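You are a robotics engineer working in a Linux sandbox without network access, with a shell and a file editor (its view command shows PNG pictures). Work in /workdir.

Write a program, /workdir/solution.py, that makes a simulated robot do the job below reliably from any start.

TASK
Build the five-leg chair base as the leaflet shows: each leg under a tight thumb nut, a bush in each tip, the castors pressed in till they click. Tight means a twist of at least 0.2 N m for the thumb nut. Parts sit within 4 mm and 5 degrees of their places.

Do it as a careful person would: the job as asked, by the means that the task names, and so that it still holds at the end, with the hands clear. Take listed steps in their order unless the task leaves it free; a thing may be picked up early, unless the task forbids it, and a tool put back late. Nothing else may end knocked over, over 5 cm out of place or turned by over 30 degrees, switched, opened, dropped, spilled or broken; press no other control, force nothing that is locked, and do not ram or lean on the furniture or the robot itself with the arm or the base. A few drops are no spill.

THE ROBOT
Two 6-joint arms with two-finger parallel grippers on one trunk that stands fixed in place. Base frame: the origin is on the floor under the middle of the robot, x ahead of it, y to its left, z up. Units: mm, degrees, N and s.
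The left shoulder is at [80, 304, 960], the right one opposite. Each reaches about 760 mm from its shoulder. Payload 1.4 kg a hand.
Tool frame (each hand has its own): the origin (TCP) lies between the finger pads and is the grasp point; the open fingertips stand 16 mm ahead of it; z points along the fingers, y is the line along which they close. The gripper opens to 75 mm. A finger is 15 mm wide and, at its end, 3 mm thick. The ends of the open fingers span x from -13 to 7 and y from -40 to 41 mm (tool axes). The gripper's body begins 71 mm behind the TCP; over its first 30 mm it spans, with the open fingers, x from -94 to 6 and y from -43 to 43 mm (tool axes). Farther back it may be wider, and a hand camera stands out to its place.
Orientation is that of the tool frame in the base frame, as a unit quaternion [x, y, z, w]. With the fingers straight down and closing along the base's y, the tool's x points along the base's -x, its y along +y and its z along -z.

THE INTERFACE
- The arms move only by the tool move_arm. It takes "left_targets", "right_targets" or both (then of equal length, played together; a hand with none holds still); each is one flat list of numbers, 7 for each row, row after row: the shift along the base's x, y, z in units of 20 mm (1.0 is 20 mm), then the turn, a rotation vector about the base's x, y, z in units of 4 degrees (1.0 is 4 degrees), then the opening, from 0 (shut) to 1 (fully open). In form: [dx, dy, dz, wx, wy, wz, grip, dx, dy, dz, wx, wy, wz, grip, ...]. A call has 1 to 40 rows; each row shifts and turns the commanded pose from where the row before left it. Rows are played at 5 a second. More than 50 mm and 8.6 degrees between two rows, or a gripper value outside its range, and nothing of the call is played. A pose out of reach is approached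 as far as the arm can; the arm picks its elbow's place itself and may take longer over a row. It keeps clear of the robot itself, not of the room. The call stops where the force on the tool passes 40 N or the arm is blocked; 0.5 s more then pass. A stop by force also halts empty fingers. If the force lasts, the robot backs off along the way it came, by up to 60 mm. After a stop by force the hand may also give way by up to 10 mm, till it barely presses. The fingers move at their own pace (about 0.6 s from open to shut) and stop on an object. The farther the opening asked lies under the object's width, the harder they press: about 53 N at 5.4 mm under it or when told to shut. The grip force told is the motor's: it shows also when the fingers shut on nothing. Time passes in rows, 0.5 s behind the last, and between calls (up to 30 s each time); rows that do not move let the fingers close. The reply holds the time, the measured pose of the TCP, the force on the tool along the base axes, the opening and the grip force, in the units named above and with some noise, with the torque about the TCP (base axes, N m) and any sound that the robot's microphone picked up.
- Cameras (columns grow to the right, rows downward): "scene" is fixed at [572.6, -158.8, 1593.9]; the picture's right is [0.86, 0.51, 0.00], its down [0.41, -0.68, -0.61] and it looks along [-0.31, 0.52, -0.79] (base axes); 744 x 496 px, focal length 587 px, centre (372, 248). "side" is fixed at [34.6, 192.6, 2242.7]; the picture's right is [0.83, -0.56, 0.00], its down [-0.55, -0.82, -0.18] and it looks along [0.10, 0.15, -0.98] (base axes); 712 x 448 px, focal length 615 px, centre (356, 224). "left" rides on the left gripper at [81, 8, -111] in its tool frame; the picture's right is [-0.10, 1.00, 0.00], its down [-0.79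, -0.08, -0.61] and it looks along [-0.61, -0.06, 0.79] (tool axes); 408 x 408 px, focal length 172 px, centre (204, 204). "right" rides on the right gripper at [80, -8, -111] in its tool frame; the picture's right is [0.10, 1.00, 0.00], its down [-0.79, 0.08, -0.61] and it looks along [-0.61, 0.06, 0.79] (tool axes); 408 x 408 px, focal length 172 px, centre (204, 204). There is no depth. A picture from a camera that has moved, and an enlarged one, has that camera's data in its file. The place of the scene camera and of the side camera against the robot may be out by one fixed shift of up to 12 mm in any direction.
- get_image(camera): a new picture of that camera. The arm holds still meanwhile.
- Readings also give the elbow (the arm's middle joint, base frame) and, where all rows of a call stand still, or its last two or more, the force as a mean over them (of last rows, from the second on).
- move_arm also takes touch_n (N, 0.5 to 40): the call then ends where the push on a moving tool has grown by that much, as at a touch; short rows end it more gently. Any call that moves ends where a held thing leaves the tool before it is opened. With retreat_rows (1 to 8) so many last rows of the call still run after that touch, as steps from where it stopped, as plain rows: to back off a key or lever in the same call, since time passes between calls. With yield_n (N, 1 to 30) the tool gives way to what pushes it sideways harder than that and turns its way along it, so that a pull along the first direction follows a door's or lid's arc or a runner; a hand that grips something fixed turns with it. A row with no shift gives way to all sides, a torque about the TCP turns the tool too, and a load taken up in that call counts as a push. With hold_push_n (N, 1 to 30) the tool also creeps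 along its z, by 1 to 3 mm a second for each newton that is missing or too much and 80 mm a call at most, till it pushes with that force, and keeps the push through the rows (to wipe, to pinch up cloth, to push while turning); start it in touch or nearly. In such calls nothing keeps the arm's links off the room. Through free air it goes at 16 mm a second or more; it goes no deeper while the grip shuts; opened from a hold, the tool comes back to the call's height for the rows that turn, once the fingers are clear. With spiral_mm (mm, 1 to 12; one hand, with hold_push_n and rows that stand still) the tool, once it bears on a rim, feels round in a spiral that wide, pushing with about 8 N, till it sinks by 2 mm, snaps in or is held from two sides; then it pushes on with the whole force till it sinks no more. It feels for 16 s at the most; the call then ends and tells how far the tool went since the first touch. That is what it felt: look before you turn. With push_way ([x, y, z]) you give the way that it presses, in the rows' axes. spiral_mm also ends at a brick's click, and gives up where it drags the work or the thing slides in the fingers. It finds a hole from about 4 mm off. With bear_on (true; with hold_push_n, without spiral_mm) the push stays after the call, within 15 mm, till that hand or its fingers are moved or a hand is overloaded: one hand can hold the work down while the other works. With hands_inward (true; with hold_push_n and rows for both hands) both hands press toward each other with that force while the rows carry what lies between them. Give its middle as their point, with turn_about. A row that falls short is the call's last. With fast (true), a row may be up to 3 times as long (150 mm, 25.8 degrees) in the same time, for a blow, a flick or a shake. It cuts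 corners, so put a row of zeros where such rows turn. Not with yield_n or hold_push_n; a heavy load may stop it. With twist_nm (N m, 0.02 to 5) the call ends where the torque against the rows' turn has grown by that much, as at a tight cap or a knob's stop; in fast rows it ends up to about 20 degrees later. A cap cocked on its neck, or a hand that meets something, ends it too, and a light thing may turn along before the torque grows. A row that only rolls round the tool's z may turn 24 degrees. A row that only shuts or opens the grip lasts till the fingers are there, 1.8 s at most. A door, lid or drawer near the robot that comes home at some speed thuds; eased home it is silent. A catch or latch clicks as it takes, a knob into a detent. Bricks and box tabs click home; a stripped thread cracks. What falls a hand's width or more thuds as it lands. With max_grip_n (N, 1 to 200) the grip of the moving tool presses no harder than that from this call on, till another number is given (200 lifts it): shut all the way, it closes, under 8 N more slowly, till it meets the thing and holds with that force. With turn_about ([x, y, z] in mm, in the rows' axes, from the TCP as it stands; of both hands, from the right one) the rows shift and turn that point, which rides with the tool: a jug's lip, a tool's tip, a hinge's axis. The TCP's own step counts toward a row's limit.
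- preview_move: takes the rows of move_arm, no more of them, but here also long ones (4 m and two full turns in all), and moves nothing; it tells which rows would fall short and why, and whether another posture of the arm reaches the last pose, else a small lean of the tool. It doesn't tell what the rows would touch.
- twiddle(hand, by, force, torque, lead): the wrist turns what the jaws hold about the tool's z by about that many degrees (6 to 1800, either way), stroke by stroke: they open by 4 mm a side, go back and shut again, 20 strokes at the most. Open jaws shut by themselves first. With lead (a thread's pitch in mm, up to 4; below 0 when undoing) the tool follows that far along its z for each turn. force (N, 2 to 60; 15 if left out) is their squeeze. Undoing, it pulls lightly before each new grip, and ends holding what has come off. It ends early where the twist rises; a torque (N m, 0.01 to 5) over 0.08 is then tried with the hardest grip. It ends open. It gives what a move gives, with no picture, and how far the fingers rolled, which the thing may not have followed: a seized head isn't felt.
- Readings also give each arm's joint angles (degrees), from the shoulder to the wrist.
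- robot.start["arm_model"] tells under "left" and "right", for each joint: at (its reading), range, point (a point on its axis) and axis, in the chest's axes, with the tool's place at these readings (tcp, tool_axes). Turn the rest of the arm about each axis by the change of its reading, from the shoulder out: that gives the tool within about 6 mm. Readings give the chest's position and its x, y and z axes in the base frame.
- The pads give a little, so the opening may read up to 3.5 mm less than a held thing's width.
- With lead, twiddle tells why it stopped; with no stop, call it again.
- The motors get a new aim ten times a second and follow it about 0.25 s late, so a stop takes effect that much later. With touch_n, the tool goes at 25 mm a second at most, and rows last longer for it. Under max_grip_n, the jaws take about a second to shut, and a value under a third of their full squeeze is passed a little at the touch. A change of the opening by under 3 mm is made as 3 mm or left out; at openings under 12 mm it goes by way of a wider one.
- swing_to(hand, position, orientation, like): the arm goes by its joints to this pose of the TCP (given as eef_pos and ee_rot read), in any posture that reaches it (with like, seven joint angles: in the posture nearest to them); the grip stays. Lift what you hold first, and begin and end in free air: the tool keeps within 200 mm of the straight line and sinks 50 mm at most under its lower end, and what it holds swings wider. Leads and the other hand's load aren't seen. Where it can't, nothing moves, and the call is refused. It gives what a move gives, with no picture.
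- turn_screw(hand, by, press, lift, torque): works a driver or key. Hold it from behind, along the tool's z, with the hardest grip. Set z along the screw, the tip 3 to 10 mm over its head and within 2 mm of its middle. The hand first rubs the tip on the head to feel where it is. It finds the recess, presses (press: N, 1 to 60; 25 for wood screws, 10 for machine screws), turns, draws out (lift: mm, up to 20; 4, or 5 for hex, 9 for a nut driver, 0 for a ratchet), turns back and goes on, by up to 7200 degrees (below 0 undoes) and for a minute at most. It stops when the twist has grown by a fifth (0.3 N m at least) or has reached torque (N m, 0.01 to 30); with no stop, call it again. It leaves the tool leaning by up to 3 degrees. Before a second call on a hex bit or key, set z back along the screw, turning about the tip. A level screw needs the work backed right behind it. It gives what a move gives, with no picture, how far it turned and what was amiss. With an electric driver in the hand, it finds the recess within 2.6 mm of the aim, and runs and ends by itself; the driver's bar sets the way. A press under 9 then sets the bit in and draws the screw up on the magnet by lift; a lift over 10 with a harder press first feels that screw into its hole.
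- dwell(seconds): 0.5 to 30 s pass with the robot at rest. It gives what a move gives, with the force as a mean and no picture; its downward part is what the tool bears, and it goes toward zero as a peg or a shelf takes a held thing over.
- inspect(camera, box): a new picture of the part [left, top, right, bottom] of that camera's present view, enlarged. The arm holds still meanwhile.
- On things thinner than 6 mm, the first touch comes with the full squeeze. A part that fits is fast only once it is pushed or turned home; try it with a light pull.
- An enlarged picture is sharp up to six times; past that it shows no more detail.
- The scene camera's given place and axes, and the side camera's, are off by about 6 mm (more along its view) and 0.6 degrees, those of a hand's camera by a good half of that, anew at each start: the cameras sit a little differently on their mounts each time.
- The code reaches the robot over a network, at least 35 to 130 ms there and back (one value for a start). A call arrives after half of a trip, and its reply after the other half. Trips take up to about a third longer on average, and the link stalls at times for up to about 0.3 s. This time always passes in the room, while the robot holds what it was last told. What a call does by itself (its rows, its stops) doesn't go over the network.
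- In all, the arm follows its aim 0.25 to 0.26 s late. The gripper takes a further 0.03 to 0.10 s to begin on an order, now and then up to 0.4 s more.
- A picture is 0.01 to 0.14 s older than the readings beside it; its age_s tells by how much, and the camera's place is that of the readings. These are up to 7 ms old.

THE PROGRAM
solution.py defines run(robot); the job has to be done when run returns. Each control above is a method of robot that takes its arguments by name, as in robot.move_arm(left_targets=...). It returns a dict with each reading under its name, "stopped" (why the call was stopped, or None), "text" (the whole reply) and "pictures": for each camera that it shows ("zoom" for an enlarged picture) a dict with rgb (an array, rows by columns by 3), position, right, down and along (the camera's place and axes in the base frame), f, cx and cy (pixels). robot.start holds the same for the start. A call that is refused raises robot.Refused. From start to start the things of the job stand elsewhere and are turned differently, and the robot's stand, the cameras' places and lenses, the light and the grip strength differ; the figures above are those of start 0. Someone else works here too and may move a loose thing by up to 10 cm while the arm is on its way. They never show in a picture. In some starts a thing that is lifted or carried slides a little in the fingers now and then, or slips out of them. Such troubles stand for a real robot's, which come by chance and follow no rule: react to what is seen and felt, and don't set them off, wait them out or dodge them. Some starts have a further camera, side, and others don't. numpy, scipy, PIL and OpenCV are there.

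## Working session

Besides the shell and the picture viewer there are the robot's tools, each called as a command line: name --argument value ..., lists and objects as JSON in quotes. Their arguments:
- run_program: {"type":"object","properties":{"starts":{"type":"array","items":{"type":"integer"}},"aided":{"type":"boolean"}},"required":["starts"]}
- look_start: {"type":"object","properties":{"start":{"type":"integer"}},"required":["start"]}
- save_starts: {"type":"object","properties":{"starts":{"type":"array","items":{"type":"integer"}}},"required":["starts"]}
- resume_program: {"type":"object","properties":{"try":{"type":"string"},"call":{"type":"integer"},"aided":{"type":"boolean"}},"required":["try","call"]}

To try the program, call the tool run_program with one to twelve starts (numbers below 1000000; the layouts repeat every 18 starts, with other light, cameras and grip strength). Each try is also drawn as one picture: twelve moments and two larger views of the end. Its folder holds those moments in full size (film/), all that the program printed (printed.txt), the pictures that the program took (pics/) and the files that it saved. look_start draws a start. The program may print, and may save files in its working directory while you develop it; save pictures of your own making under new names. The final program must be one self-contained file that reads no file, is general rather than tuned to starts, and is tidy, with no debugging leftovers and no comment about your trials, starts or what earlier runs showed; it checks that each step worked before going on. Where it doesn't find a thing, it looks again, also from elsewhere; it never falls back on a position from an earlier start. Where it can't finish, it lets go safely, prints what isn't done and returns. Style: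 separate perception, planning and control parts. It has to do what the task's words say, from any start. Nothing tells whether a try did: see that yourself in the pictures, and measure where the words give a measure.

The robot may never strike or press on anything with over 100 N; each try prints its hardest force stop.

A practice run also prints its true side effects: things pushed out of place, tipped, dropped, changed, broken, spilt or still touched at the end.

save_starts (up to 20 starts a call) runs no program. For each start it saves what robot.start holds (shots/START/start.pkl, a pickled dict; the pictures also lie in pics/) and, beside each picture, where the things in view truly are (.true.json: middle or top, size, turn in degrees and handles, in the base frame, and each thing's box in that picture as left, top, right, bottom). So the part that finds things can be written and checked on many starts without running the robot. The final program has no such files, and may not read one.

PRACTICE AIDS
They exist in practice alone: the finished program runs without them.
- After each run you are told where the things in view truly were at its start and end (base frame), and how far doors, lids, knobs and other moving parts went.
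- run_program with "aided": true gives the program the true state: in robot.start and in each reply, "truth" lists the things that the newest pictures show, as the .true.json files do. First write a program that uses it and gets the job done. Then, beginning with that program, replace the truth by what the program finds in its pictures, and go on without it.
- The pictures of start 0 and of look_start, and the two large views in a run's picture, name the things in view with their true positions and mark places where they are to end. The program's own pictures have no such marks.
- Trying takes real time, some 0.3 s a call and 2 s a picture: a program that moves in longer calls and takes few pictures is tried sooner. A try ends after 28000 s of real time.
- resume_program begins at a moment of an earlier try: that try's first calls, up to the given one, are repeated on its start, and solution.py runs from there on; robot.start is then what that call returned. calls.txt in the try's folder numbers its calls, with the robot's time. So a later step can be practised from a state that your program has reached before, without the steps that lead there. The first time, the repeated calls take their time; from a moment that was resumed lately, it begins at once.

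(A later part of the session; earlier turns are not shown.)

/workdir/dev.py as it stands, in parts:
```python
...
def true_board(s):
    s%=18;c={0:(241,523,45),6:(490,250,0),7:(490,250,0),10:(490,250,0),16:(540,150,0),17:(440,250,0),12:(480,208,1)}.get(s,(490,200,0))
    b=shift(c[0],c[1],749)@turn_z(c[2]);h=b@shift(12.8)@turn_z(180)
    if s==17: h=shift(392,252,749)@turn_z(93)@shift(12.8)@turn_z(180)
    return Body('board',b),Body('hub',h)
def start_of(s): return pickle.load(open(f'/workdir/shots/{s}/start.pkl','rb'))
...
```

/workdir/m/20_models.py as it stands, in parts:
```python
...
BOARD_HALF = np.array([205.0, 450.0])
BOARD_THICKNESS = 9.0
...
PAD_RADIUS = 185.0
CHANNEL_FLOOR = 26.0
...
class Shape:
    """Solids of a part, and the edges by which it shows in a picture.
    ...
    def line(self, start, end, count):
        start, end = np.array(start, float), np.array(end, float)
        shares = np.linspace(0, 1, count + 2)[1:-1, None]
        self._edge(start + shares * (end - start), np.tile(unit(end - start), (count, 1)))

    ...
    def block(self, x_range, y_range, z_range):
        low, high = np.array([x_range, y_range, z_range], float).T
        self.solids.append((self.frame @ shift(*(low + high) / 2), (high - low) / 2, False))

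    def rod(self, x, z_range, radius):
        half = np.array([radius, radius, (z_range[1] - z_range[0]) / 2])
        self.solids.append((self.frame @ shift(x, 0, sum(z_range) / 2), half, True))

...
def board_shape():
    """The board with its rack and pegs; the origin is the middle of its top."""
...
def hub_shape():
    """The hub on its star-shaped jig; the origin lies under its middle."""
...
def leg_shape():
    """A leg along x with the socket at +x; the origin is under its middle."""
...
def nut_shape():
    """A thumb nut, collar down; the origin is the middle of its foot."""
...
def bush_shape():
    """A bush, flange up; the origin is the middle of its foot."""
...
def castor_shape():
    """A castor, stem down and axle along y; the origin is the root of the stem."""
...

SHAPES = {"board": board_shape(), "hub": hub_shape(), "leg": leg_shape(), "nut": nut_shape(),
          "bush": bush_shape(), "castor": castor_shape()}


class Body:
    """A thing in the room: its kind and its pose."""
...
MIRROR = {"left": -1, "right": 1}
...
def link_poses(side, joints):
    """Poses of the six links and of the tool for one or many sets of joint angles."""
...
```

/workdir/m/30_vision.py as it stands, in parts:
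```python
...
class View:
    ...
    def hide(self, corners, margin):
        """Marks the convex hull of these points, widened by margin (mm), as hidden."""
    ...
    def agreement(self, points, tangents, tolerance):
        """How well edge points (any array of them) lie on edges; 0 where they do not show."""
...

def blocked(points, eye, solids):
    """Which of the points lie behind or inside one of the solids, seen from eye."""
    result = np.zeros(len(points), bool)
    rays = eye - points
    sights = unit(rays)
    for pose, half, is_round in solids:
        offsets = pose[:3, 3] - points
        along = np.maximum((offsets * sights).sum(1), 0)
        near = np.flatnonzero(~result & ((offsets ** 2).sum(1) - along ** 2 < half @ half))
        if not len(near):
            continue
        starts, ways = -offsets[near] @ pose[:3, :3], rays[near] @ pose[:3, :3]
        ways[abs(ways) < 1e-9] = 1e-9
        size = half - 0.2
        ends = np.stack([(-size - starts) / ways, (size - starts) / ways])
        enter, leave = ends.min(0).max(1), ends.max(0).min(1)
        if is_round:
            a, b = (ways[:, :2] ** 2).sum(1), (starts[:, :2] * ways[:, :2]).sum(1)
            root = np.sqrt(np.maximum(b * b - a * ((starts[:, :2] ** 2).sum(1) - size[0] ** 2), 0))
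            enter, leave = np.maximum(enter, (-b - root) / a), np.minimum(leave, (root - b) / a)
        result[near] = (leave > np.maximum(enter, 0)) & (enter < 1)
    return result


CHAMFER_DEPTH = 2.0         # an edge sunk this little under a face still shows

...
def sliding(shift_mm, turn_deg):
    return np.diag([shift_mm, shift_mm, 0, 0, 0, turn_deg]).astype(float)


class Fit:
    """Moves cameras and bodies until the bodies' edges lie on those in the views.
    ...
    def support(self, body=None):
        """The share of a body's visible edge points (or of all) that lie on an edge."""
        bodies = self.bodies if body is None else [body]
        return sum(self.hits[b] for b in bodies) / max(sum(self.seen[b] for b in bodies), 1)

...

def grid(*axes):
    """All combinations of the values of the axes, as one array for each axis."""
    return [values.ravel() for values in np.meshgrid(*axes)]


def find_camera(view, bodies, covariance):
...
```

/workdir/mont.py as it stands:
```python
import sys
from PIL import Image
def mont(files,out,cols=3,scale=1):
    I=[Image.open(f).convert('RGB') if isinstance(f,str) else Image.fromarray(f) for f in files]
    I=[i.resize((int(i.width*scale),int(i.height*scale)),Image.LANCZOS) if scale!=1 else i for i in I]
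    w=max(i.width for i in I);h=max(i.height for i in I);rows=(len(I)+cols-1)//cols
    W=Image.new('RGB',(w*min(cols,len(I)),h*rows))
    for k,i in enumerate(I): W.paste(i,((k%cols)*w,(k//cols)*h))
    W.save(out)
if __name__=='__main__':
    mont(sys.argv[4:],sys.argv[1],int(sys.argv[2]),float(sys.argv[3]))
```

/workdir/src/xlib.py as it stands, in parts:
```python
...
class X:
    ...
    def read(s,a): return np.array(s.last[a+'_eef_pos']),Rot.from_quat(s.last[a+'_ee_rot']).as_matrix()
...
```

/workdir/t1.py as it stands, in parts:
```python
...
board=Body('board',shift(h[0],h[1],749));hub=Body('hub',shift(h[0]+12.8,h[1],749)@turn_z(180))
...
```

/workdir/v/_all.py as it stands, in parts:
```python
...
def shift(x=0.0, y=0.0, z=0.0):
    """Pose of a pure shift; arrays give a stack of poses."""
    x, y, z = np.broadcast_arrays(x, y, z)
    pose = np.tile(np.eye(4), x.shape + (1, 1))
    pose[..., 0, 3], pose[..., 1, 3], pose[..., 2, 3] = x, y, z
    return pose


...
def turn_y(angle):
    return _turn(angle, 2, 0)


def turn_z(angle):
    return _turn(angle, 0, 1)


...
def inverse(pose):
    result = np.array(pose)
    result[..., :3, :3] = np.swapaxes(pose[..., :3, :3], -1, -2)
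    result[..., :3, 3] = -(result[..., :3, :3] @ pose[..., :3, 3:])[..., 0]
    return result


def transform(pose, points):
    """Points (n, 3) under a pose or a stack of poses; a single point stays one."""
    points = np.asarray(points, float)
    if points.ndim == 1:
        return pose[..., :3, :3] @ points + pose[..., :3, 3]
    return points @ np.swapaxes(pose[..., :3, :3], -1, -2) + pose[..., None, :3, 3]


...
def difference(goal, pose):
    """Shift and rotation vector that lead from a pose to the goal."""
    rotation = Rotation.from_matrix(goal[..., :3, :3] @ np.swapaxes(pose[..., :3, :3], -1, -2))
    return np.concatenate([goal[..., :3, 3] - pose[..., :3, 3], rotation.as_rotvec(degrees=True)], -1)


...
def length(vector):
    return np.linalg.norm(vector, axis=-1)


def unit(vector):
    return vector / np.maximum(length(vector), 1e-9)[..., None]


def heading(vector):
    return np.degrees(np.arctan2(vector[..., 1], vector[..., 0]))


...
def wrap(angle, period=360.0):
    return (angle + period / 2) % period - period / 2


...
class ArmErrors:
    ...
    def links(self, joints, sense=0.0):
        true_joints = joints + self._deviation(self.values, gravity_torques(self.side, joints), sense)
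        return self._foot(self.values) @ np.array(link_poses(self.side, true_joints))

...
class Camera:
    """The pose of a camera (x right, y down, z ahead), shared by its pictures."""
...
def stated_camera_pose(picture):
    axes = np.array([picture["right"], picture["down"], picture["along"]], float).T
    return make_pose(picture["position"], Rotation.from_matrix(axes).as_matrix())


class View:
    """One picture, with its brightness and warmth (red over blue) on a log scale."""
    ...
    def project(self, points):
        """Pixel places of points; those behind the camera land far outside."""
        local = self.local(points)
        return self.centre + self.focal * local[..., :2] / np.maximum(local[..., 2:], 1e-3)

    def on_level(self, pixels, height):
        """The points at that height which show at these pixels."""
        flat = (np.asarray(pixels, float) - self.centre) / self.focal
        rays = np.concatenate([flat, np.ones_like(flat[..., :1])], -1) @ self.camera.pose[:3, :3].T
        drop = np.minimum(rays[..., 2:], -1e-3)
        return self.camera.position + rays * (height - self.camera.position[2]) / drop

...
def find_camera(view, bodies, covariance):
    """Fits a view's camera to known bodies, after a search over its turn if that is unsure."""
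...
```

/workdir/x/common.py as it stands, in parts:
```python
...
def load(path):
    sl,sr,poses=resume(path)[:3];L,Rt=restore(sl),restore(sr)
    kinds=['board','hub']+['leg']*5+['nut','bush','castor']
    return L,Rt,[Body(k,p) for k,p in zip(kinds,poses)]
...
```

View /workdir/v/a.png

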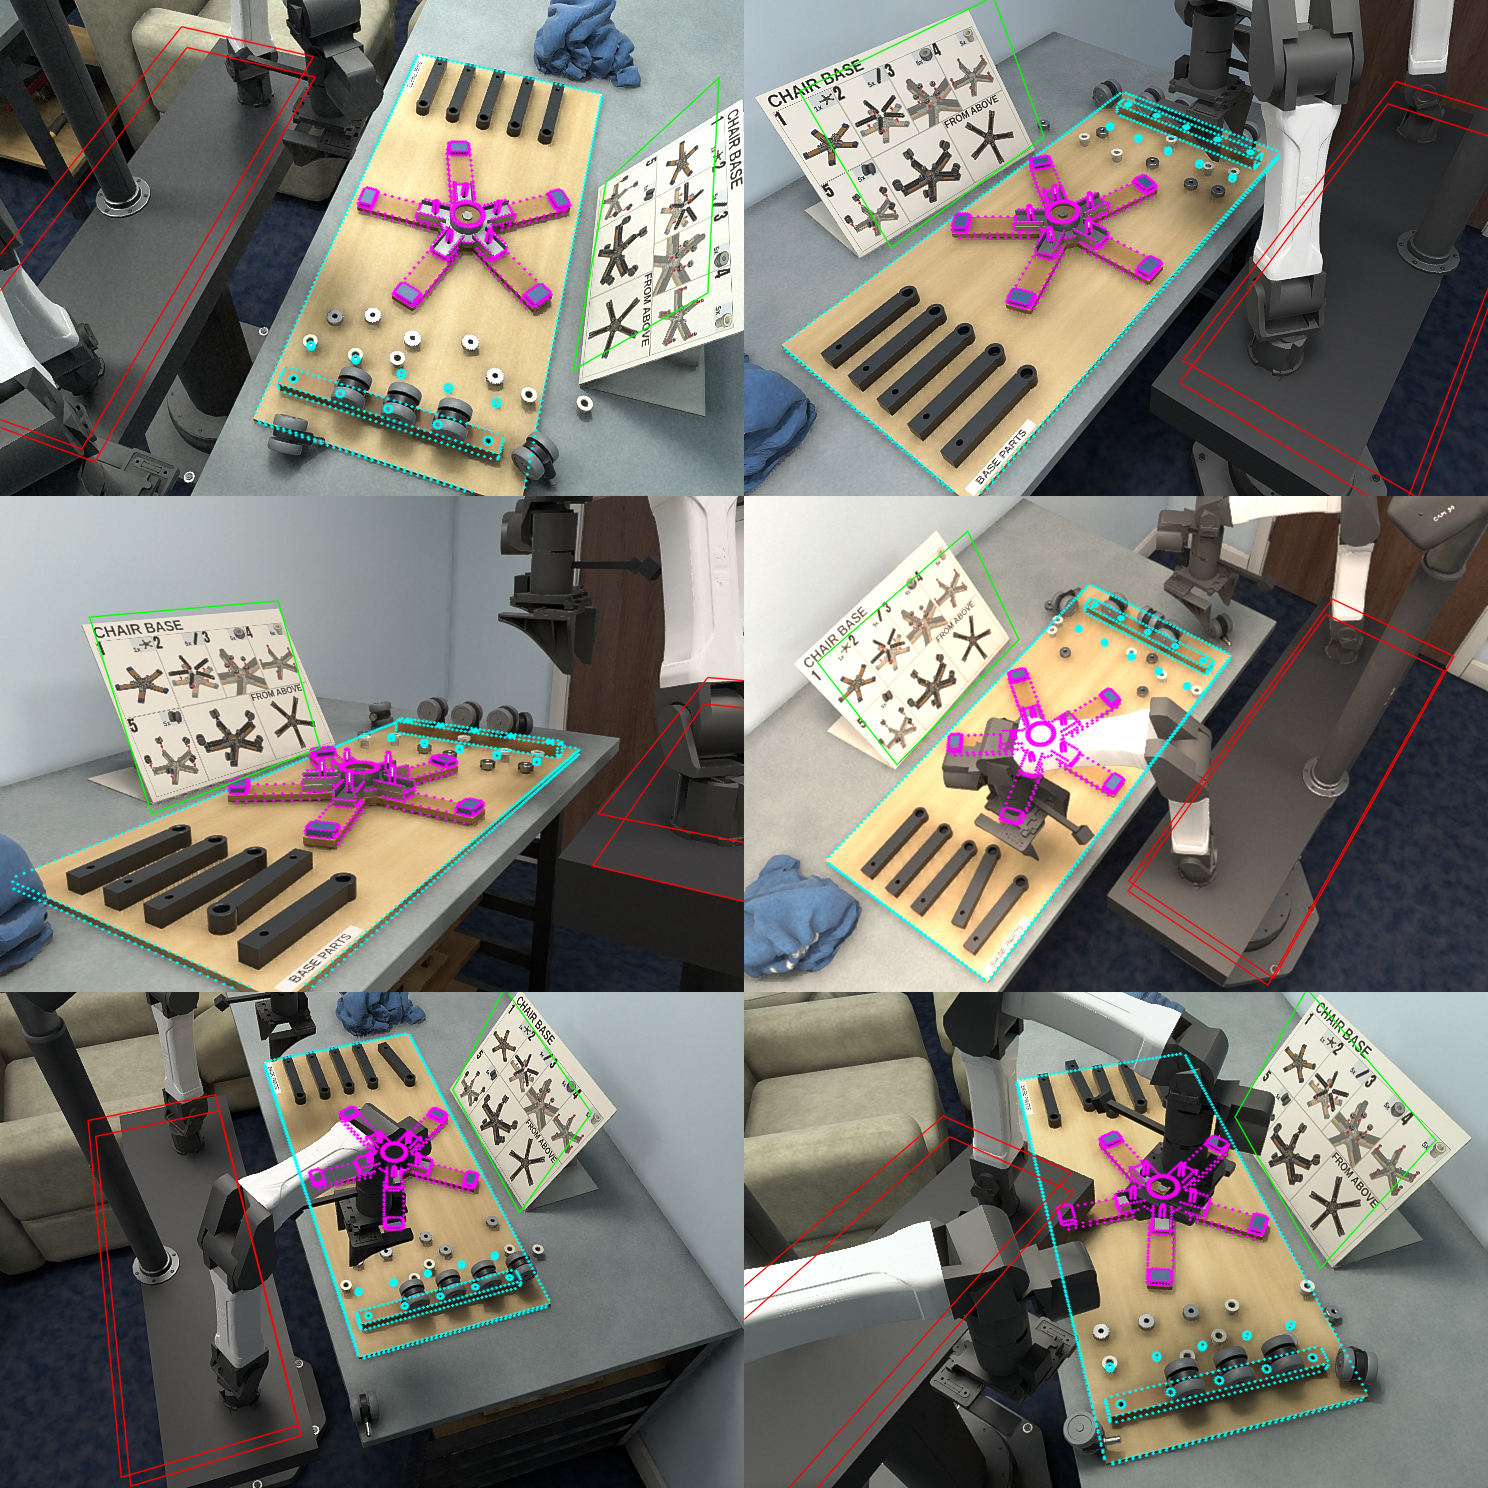

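```bash
cd /workdir; cat > t4.py <<'E'
from dev import *
V={}
for s in (3,4,16,12,2,0):
    st=start_of(s);p=st['pictures']['scene'];v=View(p,Camera(stated_camera_pose(p)));B=list(true_board(s));f=find_camera(v,B,np.diag([10,10,10,.7,.7,.7])**2);V[s]=v,B[0]
def tri(obs,f=lambda s,x:x):
    r=least_squares(lambda x:np.concatenate([V[s][0].project(f(s,x))-u for s,u in obs.items()]),[200,200,800.]);print(r.x,r.fun)
tri({4:(406,383),16:(560,365),12:(364,402),0:(351,215),2:(226,102),3:(316,57)})
for s,u in[(4,(114,257)),(16,(143,309)),(0,(581,275)),(2,(523,221)),(2,(455,98)),(3,(580,383)),(3,(598,186)),(12,(150,270))]:
    print(s,transform(inverse(V[s][1].pose),V[s][0].on_level(u,740)))
for s,u in[(4,(12,93)),(16,(82,127)),(16,(273,112)),(0,(728,145)),(2,(619,107)),(12,(50,163)),(12,(192,35))]:
    print(s,[transform(inverse(V[s][1].pose),V[s][0].on_level(u,z)) for z in(990,1010)])
print(V[2][0].on_level((172,493),880),V[2][0].on_level((320,449),880),V[2][0].on_level((156,274),880),V[12][0].on_level((581,281),880))
for s in(3,4):
    st=start_of(s);print(st.keys());print(st['chest position'] if 'chest position' in st else '')
E
python t4.py; python - <<'E'
import pickle
for s in range(36):
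    st=pickle.load(open(f'/workdir/shots/{s}/start.pkl','rb'));print(s,st['chest position'],[round(v) for v in st['left_eef_pos']],[round(v) for v in st['right_eef_pos']],list(st['pictures']), st['pictures']['left']['rgb'].shape,st['pictures']['left']['f'],st['pictures']['scene']['f']) if s%3==0 else 0
E
```

```text
[163.49 423.81 849.77] [  4.37   0.64  -0.62   1.67   1.6   -4.86  -3.43 -20.69   1.2    5.7   14.44  12.47]
4 [273.76 259.78  -9.  ]
16 [286.67 191.52  -9.  ]
0 [ 253.87 -209.21   -9.  ]
2 [ 251.92 -213.12   -9.  ]
2 [250.17 208.26  -9.  ]
3 [ 258.18 -228.92   -9.  ]
3 [231.19 194.15  -9.  ]
12 [248.35 215.75  -9.  ]
4 [array([453.9 , 228.57, 241.  ]), array([415.86, 241.98, 261.  ])]
16 [array([584.02,  55.27, 241.  ]), array([401.01, 181.2 , 261.  ])]
16 [array([ 526.33, -412.3 ,  241.  ]), array([ 352.88, -208.94,  261.  ])]
0 [array([ 431.25, -188.07,  241.  ]), array([ 409.04, -204.99,  261.  ])]
2 [array([ 438.62, -161.91,  241.  ]), array([ 422.22, -179.16,  261.  ])]
12 [array([412.11, 217.69, 241.  ]), array([393.46, 224.31, 261.  ])]
12 [array([ 427.53, -198.27,  241.  ]), array([ 408.59, -183.49,  261.  ])]
[ -69.5  -429.95  880.  ] [ 167.08 -430.53  880.  ] [-45.31 -15.87 880.  ] [-45.23  11.55 880.  ]
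dict_keys(['stopped', 'text', 'time_s', 'left_eef_pos', 'left_ee_rot', 'left_contact_force', 'left_moment', 'left_grip_width', 'left_finger_force', 'left_joint angles', 'left_elbow', 'right_eef_pos', 'right_ee_rot', 'right_contact_force', 'right_moment', 'right_grip_width', 'right_finger_force', 'right_joint angles', 'right_elbow', 'chest position', 'chest axes', 'pictures', 'arm_model'])
[0.2, -0.2, 959.9]
dict_keys(['stopped', 'text', 'time_s', 'left_eef_pos', 'left_ee_rot', 'left_contact_force', 'left_moment', 'left_grip_width', 'left_finger_force', 'left_joint angles', 'left_elbow', 'right_eef_pos', 'right_ee_rot', 'right_contact_force', 'right_moment', 'right_grip_width', 'right_finger_force', 'right_joint angles', 'right_elbow', 'chest position', 'chest axes', 'pictures', 'arm_model'])
[0.2, -0.1, 960.0]
0 [-0.1, -0.2, 960.1] [312, 360, 973] [269, 34, 975] ['scene', 'right', 'left', 'side'] (408, 408, 3) 171.5 587.2
3 [0.2, -0.2, 959.9] [259, 85, 1012] [242, -483, 1021] ['scene', 'right', 'left', 'side'] (408, 408, 3) 171.5 677.8
6 [-0.2, 0.2, 960.2] [310, 119, 974] [307, -127, 974] ['scene', 'right', 'left', 'side'] (408, 408, 3) 171.5 510.3
9 [0.0, -0.0, 960.0] [277, 445, 970] [248, -476, 1009] ['scene', 'right', 'left', 'side'] (408, 408, 3) 171.5 570.8
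12 [-0.1, -0.2, 960.0] [276, 442, 971] [299, -146, 974] ['scene', 'right', 'left', 'side'] (408, 408, 3) 171.5 681.4
15 [-0.1, -0.0, 960.0] [284, 437, 1017] [322, -228, 973] ['scene', 'right', 'left', 'side'] (408, 408, 3) 171.5 475.4
18 [-0.0, 0.1, 960.1] [301, 450, 973] [271, 17, 975] ['scene', 'right', 'left', 'side'] (408, 408, 3) 171.5 599.7
21 [0.0, 0.0, 960.3] [268, 56, 997] [327, -219, 973] ['scene', 'right', 'left', 'side'] (408, 408, 3) 171.5 538.5
24 [0.1, 0.0, 960.0] [267, 459, 970] [308, -139, 976] ['scene', 'right', 'left', 'side'] (408, 408, 3) 171.5 681.4
27 [-0.0, 0.1, 959.9] [259, 81, 1008] [282, -176, 997] ['scene', 'right', 'left', 'side'] (408, 408, 3) 171.5 681.3
30 [0.0, 0.0, 959.9] [279, 443, 1008] [300, -146, 1015] ['scene', 'right', 'left', 'side'] (408, 408, 3) 171.5 681.4
33 [-0.0, -0.0, 960.1] [263, 79, 1019] [292, -160, 973] ['scene', 'right', 'left', 'side'] (408, 408, 3) 171.5 675.8
```

```bash
cd /workdir; python - <<'E'
s=open('m/20_models.py').read()
s=s.replace('''SHAPES = {"board": board_shape(), "hub": hub_shape(), "leg": leg_shape(), "nut": nut_shape(),
          "bush": bush_shape(), "castor": castor_shape()}
''','''def leaflet_shape():
    """The leaflet, leaning back toward +x; the origin is the middle of its lower edge."""
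    shape = Shape()
    shape.block((0, 130), (-211, 211), (0, 2))
    shape.frame = turn_y(31)
    shape.block((0, 3), (-211, 211), (0, 308))
    corners = [(0, -211, 0), (0, 211, 0), (0, 211, 308), (0, -211, 308)]
    for start, end in zip(corners, corners[1:] + corners[:1]):
        shape.line(start, end, 30)
    return shape


def mount_shape():
    """The robot's own plate, mast and shoulders (base frame)."""
    shape = Shape()
    shape.block((-72, 170), (-432, 432), (815, 883))
    shape.rod(-45, (883, 1500), 35)
    for y in (-300, 300):
        shape.frame = shift(y=y)
        shape.rod(60, (883, 1200), 55)
    return shape


SHAPES = {"board": board_shape(), "hub": hub_shape(), "leg": leg_shape(), "nut": nut_shape(),
          "bush": bush_shape(), "castor": castor_shape(), "leaflet": leaflet_shape(), "mount": mount_shape()}
''')
s+='''

def arm_hulls(links):
    """Boxes round the links and the hand (corner points in the base frame)."""
    boxes = [(1, (-50, 50), (-50, 50), (-50, 310)), (2, (-105, 45), (-50, 50), (-40, 290)),
             (3, (-95, 45), (-45, 45), (0, 115)), (6, (-105, 10), (-70, 70), (-170, 16)),
             (6, (0, 105), (-30, 30), (-150, -95))]
    return [transform(links[link], list(itertools.product(*ranges))) for link, *ranges in boxes]
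'''
open('m/20_models.py','w').write(s)
s=open('m/30_vision.py').read()
a=s.index('def blocked(');b=s.index('CHAMFER_DEPTH =')
s=s[:a]+'''def crossing(solid, starts, ways):
    """At which multiples of their ways rays enter and leave a solid (enter >= leave: they miss it)."""
    pose, half, is_round = solid
    starts, ways = (starts - pose[:3, 3]) @ pose[:3, :3], ways @ pose[:3, :3]
    ways[abs(ways) < 1e-9] = 1e-9
    ends = np.stack([(-half - starts) / ways, (half - starts) / ways])
    enter, leave = ends.min(0).max(1), ends.max(0).min(1)
    if is_round:
        a, b = (ways[:, :2] ** 2).sum(1), (starts[:, :2] * ways[:, :2]).sum(1)
        root = np.sqrt(np.maximum(b * b - a * ((starts[:, :2] ** 2).sum(1) - half[0] ** 2), 0))
        enter, leave = np.maximum(enter, (-b - root) / a), np.minimum(leave, (root - b) / a)
    return enter, leave


def blocked(points, eye, solids):
    """Which of the points lie behind or inside one of the solids, seen from eye."""
    result = np.zeros(len(points), bool)
    rays = eye - points
    sights = unit(rays)
    for pose, half, is_round in solids:
        offsets = pose[:3, 3] - points
        along = np.maximum((offsets * sights).sum(1), 0)
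        near = np.flatnonzero(~result & ((offsets ** 2).sum(1) - along ** 2 < half @ half))
        if len(near):
            enter, leave = crossing((pose, half - 0.2, is_round), points[near], rays[near])
            result[near] = (leave > np.maximum(enter, 0)) & (enter < 1)
    return result


'''+s[b:]
s=s.replace("\n\n\n\ndef grid","\n\n\ndef grid")
open('m/30_vision.py','w').write(s)
E
cat > m/35_search.py <<'E'


# =============================================================================
# Perception: finding the board, the hub and the leaflet
# =============================================================================

TABLE_LEVELS = np.arange(660.0, 841.0, 15.0)


def best_of(views, kind, poses, freedom, count=4, screens=()):
    """Rates rough poses of a big thing, fits the most likely ones and returns the best with its fit."""
    shape = SHAPES[kind]
    every = max(len(shape.points) // 130, 1)
    points, tangents = shape.points[::every], shape.tangents[::every]
    scores = np.concatenate([
        sum(view.agreement(transform(some, points), tangents @ np.swapaxes(some[:, :3, :3], 1, 2), 5).sum(1)
            for view in views)
        for some in np.array_split(poses, len(poses) // 2000 + 1)])
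    results = []
    for _ in range(count):
        body = Body(kind, poses[scores.argmax()])
        outline = transform(body.pose, points[::20])
        scores[length(transform(poses, points[::20]) - outline).max(1) < 25] = -np.inf
        results.append((body, Fit(views, [body], {body: freedom}, (9, 7, 5, 4, 3, 2), screens)))
    return max(results, key=lambda result: result[1].hits[result[0]])


def blue_spots(view):
    """Pixel places of small blue patches in warmer surroundings, the clearest first."""
    warmth = view.channels[..., 1]
    contrast = cv2.GaussianBlur(warmth, (0, 0), 12) - cv2.GaussianBlur(warmth, (0, 0), 2)
    peaks = (contrast == cv2.dilate(contrast, np.ones((15, 15)))) & (view.hidden == 0)
    rows, columns = np.nonzero(peaks)
    return np.c_[columns, rows][np.argsort(-contrast[peaks])[:14]] + 0.5


def find_hub(view, levels=TABLE_LEVELS):
    """The hub, by taking each blue spot for one of the pads of its jig."""
    pads = np.concatenate([view.on_level(blue_spots(view), level + CHANNEL_FLOOR) for level in levels])
    poses = shift(*pads.T)[:, None] @ turn_z(np.arange(0, 360, 2.0)) @ shift(-PAD_RADIUS, 0, -CHANNEL_FLOOR)
    return best_of([view], "hub", poses.reshape(-1, 4, 4), np.diag([15, 15, 15, 0, 0, 3.0]))


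def find_board(view, hub):
    """The board on which the hub stands."""
    along, across, turn = grid(np.arange(-160, 161, 10.0), np.arange(-100, 101, 10.0), np.arange(0, 360, 1.5))
    poses = shift(*hub.position) @ turn_z(turn) @ shift(across, along)
    warmth = cv2.GaussianBlur(view.channels[..., 1], (0, 0), 2)
    rim = np.array([(x, y, 0) for x in (-1, 0, 1) for y in (-1, -0.5, 0, 0.5, 1) if max(abs(x), abs(y)) == 1])
    contrast = 0.0
    for margin, sign in ((-15, 1), (15, -1)):
        pixels = view.project(transform(poses, rim * np.r_[BOARD_HALF + margin, 0]))
        cells = np.clip(pixels, 0, view.size - 1).astype(int)
        contrast = contrast + sign * warmth[cells[..., 1], cells[..., 0]]
    likely = poses[np.argsort(-np.clip(contrast, -0.5, 0.5).sum(1))[:6000]]
    return best_of([view], "board", likely, np.diag([15, 15, 3, 0, 0, 2.0]), 6, [hub])


def find_leaflet(views, board):
    """The leaflet behind the board; where it does not show, its place is taken to be the nearest."""
    x, y, turn = grid(np.arange(0, 121, 8.0), np.arange(-120, 121, 8.0), np.arange(-12, 12.1, 1.5))
    edge = board.pose @ shift(BOARD_HALF[0], 0, -BOARD_THICKNESS)
    leaflet, fit = best_of(views, "leaflet", edge @ shift(x, y) @ turn_z(turn), sliding(15, 3), 3)
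    return leaflet if fit.support() > 0.3 else Body("leaflet", edge @ shift(35))
E
cat > t4.py <<'E'
from dev import *
import time,sys
for s in range(int(sys.argv[1]),36,2):
    st=start_of(s);tb,th=true_board(s);out=[]
    for cam in('scene','side'):
        if cam not in st['pictures']: continue
        t=time.time();p=st['pictures'][cam];v=View(p,Camera(stated_camera_pose(p)))
        for side in MIRROR:
            for c in arm_hulls(link_poses(side,np.delete(st[side+'_joint angles'],2))): v.hide(c,5)
        hub,f=find_hub(v);board,g=find_board(v,hub);lf=find_leaflet([v],board)
        d=difference(board.pose,tb.pose);e=difference(lf.pose,board.pose@shift(250,0,-9))
        out.append('%s hub %.2f/%d %s %.1f board %.2f %s %.1f lf %s %.1fs'%(cam,f.support(),f.seen[hub],(hub.position-th.position).round(),wrap(heading(hub.pose[:3,0])-heading(th.pose[:3,0]),72),g.support(),d[:3].round(),d[5],e[[0,1,5]].round(),time.time()-t))
    print(s,*out,sep=' | ',flush=True)
E
export OMP_NUM_THREADS=1; python t4.py 0 > v/o1.txt 2>&1 & python t4.py 1 > v/o2.txt 2>&1; wait; cat v/o1.txt v/o2.txt | sort -n | cut -c1-260
```

```text
0 | scene hub 0.26/649 [310. 221. -81.] 6.0 board 0.23 [281. 105. -87.] 136.6 lf [10.  0.  0.] 2.7s | side hub 0.87/492 [7. 4. 3.] -0.0 board 0.89 [8. 4. 3.] -0.1 lf [ 2. -9.  5.] 2.2s
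1 | scene hub 0.35/606 [ 233.  659. -114.] -26.7 board 0.32 [ 339.  577. -105.] 91.0 lf [  0. -10.   0.] 2.8s | side hub 0.88/677 [  8. -11.  -1.] 0.2 board 0.93 [  8. -12.  -1.] 0.1 lf [-9.  1.  0.] 2.5s
2 | scene hub 0.38/590 [110. 486. -21.] 23.2 board 0.34 [106. 412. -23.] 51.6 lf [ 38. -96.   8.] 2.3s | side hub 0.82/606 [-5. 12.  2.] 0.2 board 0.87 [-6. 12.  6.] 0.2 lf [-11.  -1.   3.] 2.3s
3 | scene hub 0.88/658 [ -2. -17. -12.] -0.0 board 0.80 [ -3. -18. -10.] 0.0 lf [ -5. -20.   3.] 2.3s | side hub 0.88/423 [  5. -12.   2.] -0.1 board 0.90 [  5. -13.   3.] 0.1 lf [ -4. -21.   4.] 2.3s
4 | scene hub 0.90/645 [ 2.  9. 11.] 0.3 board 0.86 [ 2.  7. 12.] 0.4 lf [-3. 50. -6.] 2.5s | side hub 0.87/431 [14. 12. -9.] 0.2 board 0.91 [ 15.  12. -10.] 0.1 lf [-3. 53. -5.] 2.6s
5 | scene hub 0.82/652 [-18.   4. -15.] -0.3 board 0.88 [-17.   3. -15.] -0.6 lf [-5. 12. -3.] 2.4s | side hub 0.87/248 [-9. 11.  1.] -0.0 board 0.85 [-10.  12.   3.] -0.0 lf [-5. 15. -2.] 2.3s
6 | scene hub 0.92/644 [ -2. -10. -10.] -0.4 board 0.93 [ -2. -10. -10.] -0.6 lf [-11.  15.   5.] 2.7s | side hub 0.88/499 [ 8. -1.  2.] -0.2 board 0.93 [ 9. -0.  1.] -0.2 lf [-4. 15.  5.] 2.4s
7 | scene hub 0.87/660 [ -3. -16. -11.] 0.2 board 0.79 [ -0. -15. -14.] 0.5 lf [-7. 29. -1.] 2.5s | side hub 0.88/664 [-5. -7. -2.] -0.1 board 0.90 [-5. -7. -3.] -0.1 lf [-15.  25.  -1.] 2.5s
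8 | scene hub 0.88/660 [18.  4. 13.] -0.2 board 0.74 [18.  1. 14.] -0.0 lf [ -2. -50.  -2.] 2.6s | side hub 0.85/555 [ 8.  6. -8.] 0.2 board 0.87 [ 8.  6. -7.] 0.2 lf [-10. -47.  -1.] 2.6s
9 | scene hub 0.86/675 [-19.  -3. -11.] 0.0 board 0.87 [-20.  -3. -12.] 0.2 lf [-12.  16.   4.] 2.7s | side hub 0.83/641 [-8. -8. -4.] -0.3 board 0.87 [-9. -8. -2.] -0.3 lf [-13.  17.   5.] 2.6s
10 | scene hub 0.34/607 [ 188.  581. -105.] 2.7 board 0.32 [ 314.  545. -100.] 75.3 lf [ -3. -10.   0.] 2.5s | side hub 0.86/608 [15. -3.  6.] 0.0 board 0.89 [15. -4.  7.] 0.2 lf [-11.  40.  -2.] 2.5s
11 | scene hub 0.85/638 [ 8.  1. 17.] 0.0 board 0.76 [ 9.  0. 18.] 0.0 lf [-6. -6. -1.] 2.5s | side hub 0.85/685 [ 7. -8.  2.] -0.2 board 0.83 [ 7. -7.  3.] -0.1 lf [-12.  -1.   0.] 2.4s
12 | scene hub 0.34/654 [ 371. -129.  -43.] -6.5 board 0.28 [ 267. -187.  -51.] 92.5 lf [-21.  52. -13.] 2.4s | side hub 0.86/690 [-1.  9. -8.] 0.1 board 0.87 [-2.  9. -9.] 0.0 lf [-6. 11.  3.] 2.4s
13 | scene hub 0.34/555 [280. 594. -96.] -0.9 board 0.39 [ 371.  526. -105.] 93.2 lf [108. -57. -14.] 2.4s | side hub 0.86/620 [ 3. 12. -5.] -0.2 board 0.90 [ 2. 13. -1.] -0.2 lf [-16.  19.   3.] 2.4s
14 | scene hub 0.78/257 [-0.  7.  3.] 0.4 board 0.92 [-0.  7.  5.] 0.2 lf [-10.  -3.   2.] 2.3s | side hub 0.86/646 [-11.   2.  -0.] 0.1 board 0.91 [-11.   1.  -0.] 0.1 lf [-9. -4.  3.] 2.1s
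15 | scene hub 0.84/598 [ -3. -26. -21.] -0.7 board 0.81 [ -3. -24. -19.] -0.6 lf [-8. 45. -0.] 2.6s | side hub 0.86/658 [ -1. -14.  -3.] -0.2 board 0.92 [ -2. -14.  -1.] -0.3 lf [-16.  52.   0.] 2.4s
16 | scene hub 0.86/587 [14. -3. -7.] 0.2 board 0.82 [16. -6. -9.] 0.0 lf [  9. -34.  -8.] 2.3s | side hub 0.84/681 [ 6. 10. -3.] 0.0 board 0.93 [ 6. 11. -0.] 0.1 lf [-10. -23.  -6.] 2.3s
17 | scene hub 0.88/654 [-6.  3.  1.] -0.5 board 0.91 [-5.  3.  3.] -0.2 lf [-5. 34. -4.] 2.5s | side hub 0.90/478 [ 0.  0. -7.] -0.1 board 0.90 [ 1. -0. -8.] 0.1 lf [-9. 36. -2.] 2.5s
18 | scene hub 0.81/417 [ 4.  8. -2.] -0.2 board 0.82 [ 3.  8. -3.] -0.2 lf [-2. -4.  6.] 2.3s | side hub 0.83/389 [1. 8. 5.] 0.1 board 0.88 [-0.  9.  3.] 0.0 lf [ -2. -15.   5.] 2.3s
19 | scene hub 0.26/598 [  48. -303.  -94.] 5.9 board 0.57 [  11. -273.  -93.] 180.0 lf [ -0. 118.   0.] 2.7s | side hub 0.84/671 [-5. 13.  0.] -0.0 board 0.86 [-5. 14.  1.] -0.1 lf [-10.   0.   0.] 2.2s
20 | scene hub 0.82/669 [  5. -19.  -3.] 0.0 board 0.82 [  4. -20.  -0.] 0.1 lf [-5. -4.  2.] 2.0s | side hub 0.87/346 [-8. -6. -2.] 0.4 board 0.88 [-8. -5. -1.] 0.3 lf [-4. -1.  3.] 1.8s
21 | scene hub 0.84/639 [13. -4.  0.] -0.0 board 0.73 [15. -4. -0.] -0.2 lf [ -5. -30.   3.] 1.8s | side hub 0.85/672 [ -1. -11.  -9.] 0.1 board 0.84 [ -1. -12.  -9.] 0.1 lf [ -6. -25.   3.] 1.8s
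22 | scene hub 0.93/642 [-2. 12.  1.] -0.4 board 0.85 [-1. 12. -0.] -0.5 lf [-1. 48. -6.] 1.7s | side hub 0.87/685 [-7.  9.  6.] -0.0 board 0.89 [-7.  9.  4.] 0.0 lf [-10.  53.  -5.] 1.7s
23 | scene hub 0.83/658 [  1.  21. -13.] 0.3 board 0.64 [  6.  12. -20.] 0.1 lf [-2.  9. -3.] 1.9s | side hub 0.87/592 [-9.  5. -5.] 0.1 board 0.92 [-9.  5. -5.] 0.1 lf [-6. 16. -2.] 2.1s
24 | scene hub 0.40/638 [159. 577. -99.] 13.2 board 0.35 [ 262.  473. -105.] 90.2 lf [ 41. -61.   9.] 2.5s | side hub 0.76/687 [ 14. -11.  -2.] 0.4 board 0.89 [ 14. -11.  -0.] 0.4 lf [-12.  15.   5.] 2.4s
25 | scene hub 0.88/656 [ 11.  -2. -16.] 0.1 board 0.86 [ 10.  -3. -16.] -0.1 lf [ 7. 55.  1.] 2.7s | side hub 0.85/610 [  3.  -1. -11.] -0.2 board 0.89 [ 2. -1. -9.] -0.2 lf [-16.  24.  -1.] 2.6s
26 | scene hub 0.90/645 [ 7. -2.  1.] 0.0 board 0.87 [ 7. -2.  2.] 0.0 lf [ -0. -50.  -2.] 2.5s | side hub 0.87/544 [13.  3. -6.] -0.0 board 0.88 [13.  4. -7.] -0.1 lf [ -2. -46.  -1.] 2.6s
27 | scene hub 0.85/645 [-5. 21.  3.] 0.4 board 0.84 [-4. 22.  4.] 0.3 lf [-12.  15.   4.] 2.8s | side hub 0.85/481 [-11.   4.  -1.] 0.3 board 0.90 [-11.   3.  -1.] 0.3 lf [-6. 17.  5.] 2.6s
28 | scene hub 0.91/666 [-21.  -8.   5.] -0.2 board 0.81 [-23.  -7.   4.] -0.0 lf [-5. 39. -3.] 2.7s | side hub 0.87/567 [-3. -2. -6.] -0.1 board 0.90 [-3. -2. -5.] -0.2 lf [-9. 39. -3.] 2.4s
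29 | scene hub 0.85/657 [-1.  9. 19.] -0.4 board 0.72 [-0.  9. 19.] -0.3 lf [-9. -7. -1.] 2.6s | side hub 0.91/424 [ -1.  15. -11.] 0.0 board 0.89 [-1. 16. -9.] 0.1 lf [-10.  -0.  -0.] 2.8s
30 | scene hub 0.32/608 [ 127.  624. -125.] 22.1 board 0.38 [ 223.  526. -114.] 88.8 lf [ 96. -47.   6.] 2.6s | side hub 0.88/625 [ 1. 11. -0.] 0.2 board 0.91 [ 1. 12.  1.] 0.2 lf [-6. 11.  3.] 2.7s
31 | scene hub 0.37/624 [ 200.  801. -101.] -31.5 board 0.33 [ 325.  744. -114.] 90.1 lf [  0. -10.   0.] 2.8s | side hub 0.87/682 [-0. -5.  1.] 0.5 board 0.90 [-0. -5. -0.] 0.5 lf [-8. 20.  3.] 2.7s
32 | scene hub 0.93/662 [  0.   5. -12.] -0.3 board 0.93 [  2.   1. -15.] -0.3 lf [  1. -10.   2.] 2.7s | side hub 0.89/537 [-1. 18.  4.] -0.1 board 0.90 [-0. 19.  2.] -0.1 lf [-1. -3.  2.] 2.6s
33 | scene hub 0.89/660 [ -6.  15. -18.] 0.1 board 0.87 [ -4.  11. -23.] -0.3 lf [-6. 50.  0.] 2.8s | side hub 0.87/669 [7. 1. 5.] -0.4 board 0.88 [7. 1. 5.] -0.4 lf [-14.  54.   0.] 2.5s
34 | scene hub 0.88/650 [12.  9.  3.] 0.1 board 0.85 [11. 11.  0.] 0.1 lf [-10. -23.  -6.] 2.7s | side hub 0.86/583 [11. -1. -2.] 0.0 board 0.92 [11. -1. -2.] 0.0 lf [ -2. -22.  -6.] 2.7s
35 | scene hub 0.90/643 [10. -1.  1.] 0.4 board 0.88 [10. -1. -0.] 0.6 lf [-13.  38.  -3.] 2.6s | side hub 0.91/323 [ 4. 11. -4.] -0.3 board 0.85 [ 4. 12. -4.] -0.1 lf [-4. 37. -4.] 2.5s
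```

```bash
cd /workdir; ls; wc -l m/*.py x/*.py *.py; cat m/00_head.py m/10_geometry.py
```

```text
build.py
dev.py
devrun.py
exp1.py
exp2.py
exp3.py
exp4.py
fit1.pkl
fit1.py
fit2.pkl
fit2.py
fit3.py
fit4.py
fit5.py
fit6.py
kinfit.py
last.sh
m
mont.py
pics
runs
shots
solution.py
src
start0
t1.py
t2.py
t3.py
t4.py
tab.py
v
x
    12 m/00_head.py
    99 m/10_geometry.py
   354 m/20_models.py
    68 m/25_errors.py
   287 m/30_vision.py
    64 m/35_search.py
   195 m/60_control.py
    98 x/common.py
    20 x/e1.py
    14 x/e10.py
    40 x/e2.py
    20 x/e3.py
    17 x/e4.py
    20 x/e5.py
    25 x/e6.py
    19 x/e7.py
    27 x/e8.py
    25 x/e9.py
     5 build.py
    76 dev.py
    28 devrun.py
    16 exp1.py
    10 exp2.py
    29 exp3.py
    18 exp4.py
    44 fit1.py
    48 fit2.py
    39 fit3.py
    27 fit4.py
    19 fit5.py
    20 fit6.py
    27 kinfit.py
    11 mont.py
  1124 solution.py
    20 t1.py
    32 t2.py
    13 t3.py
    13 t4.py
    10 tab.py
  3033 total
"""Builds the five-leg chair base: legs, thumb nuts, bushes, castors.

Lengths are in mm and angles in degrees. A pose is a 4 x 4 matrix in the base
frame. The file has these parts: geometry, models, perception, planning,
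control and the job itself.
"""
import itertools

import cv2
import numpy as np
from scipy.spatial.transform import Rotation


# =============================================================================
# Geometry
# =============================================================================

UP = np.array([0.0, 0.0, 1.0])


def shift(x=0.0, y=0.0, z=0.0):
    """Pose of a pure shift; arrays give a stack of poses."""
    x, y, z = np.broadcast_arrays(x, y, z)
    pose = np.tile(np.eye(4), x.shape + (1, 1))
    pose[..., 0, 3], pose[..., 1, 3], pose[..., 2, 3] = x, y, z
    return pose


def _turn(angle, i, j):
    angle = np.radians(angle)
    pose = np.tile(np.eye(4), np.shape(angle) + (1, 1))
    pose[..., i, i] = pose[..., j, j] = np.cos(angle)
    pose[..., j, i] = np.sin(angle)
    pose[..., i, j] = -np.sin(angle)
    return pose


def turn_x(angle):
    return _turn(angle, 1, 2)


def turn_y(angle):
    return _turn(angle, 2, 0)


def turn_z(angle):
    return _turn(angle, 0, 1)


def make_pose(position, rotation):
    pose = np.eye(4)
    pose[:3, :3], pose[:3, 3] = rotation, position
    return pose


def inverse(pose):
    result = np.array(pose)
    result[..., :3, :3] = np.swapaxes(pose[..., :3, :3], -1, -2)
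    result[..., :3, 3] = -(result[..., :3, :3] @ pose[..., :3, 3:])[..., 0]
    return result


def transform(pose, points):
    """Points (n, 3) under a pose or a stack of poses; a single point stays one."""
    points = np.asarray(points, float)
    if points.ndim == 1:
        return pose[..., :3, :3] @ points + pose[..., :3, 3]
    return points @ np.swapaxes(pose[..., :3, :3], -1, -2) + pose[..., None, :3, 3]


def nudge(step, pivot):
    """The motion that turns by step[3:] about the pivot and shifts by step[:3]."""
    rotation = Rotation.from_rotvec(step[3:], degrees=True).as_matrix()
    return make_pose(pivot - rotation @ pivot + step[:3], rotation)


def difference(goal, pose):
    """Shift and rotation vector that lead from a pose to the goal."""
    rotation = Rotation.from_matrix(goal[..., :3, :3] @ np.swapaxes(pose[..., :3, :3], -1, -2))
    return np.concatenate([goal[..., :3, 3] - pose[..., :3, 3], rotation.as_rotvec(degrees=True)], -1)


def blend(start, goal, share):
    return nudge(difference(goal, start) * share, start[:3, 3]) @ start


def length(vector):
    return np.linalg.norm(vector, axis=-1)


def unit(vector):
    return vector / np.maximum(length(vector), 1e-9)[..., None]


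def heading(vector):
    return np.degrees(np.arctan2(vector[..., 1], vector[..., 0]))


def angle_between(a, b):
    return np.degrees(np.arccos(np.clip((unit(a) * unit(b)).sum(-1), -1, 1)))


def wrap(angle, period=360.0):
    return (angle + period / 2) % period - period / 2


def righted(pose, axis, toward=UP):
    """The pose after the least turn about its origin that lays axis onto toward."""
    normal = unit(np.cross(axis, toward)) * angle_between(axis, toward)
    return nudge(np.r_[0, 0, 0, normal], pose[:3, 3]) @ pose
```

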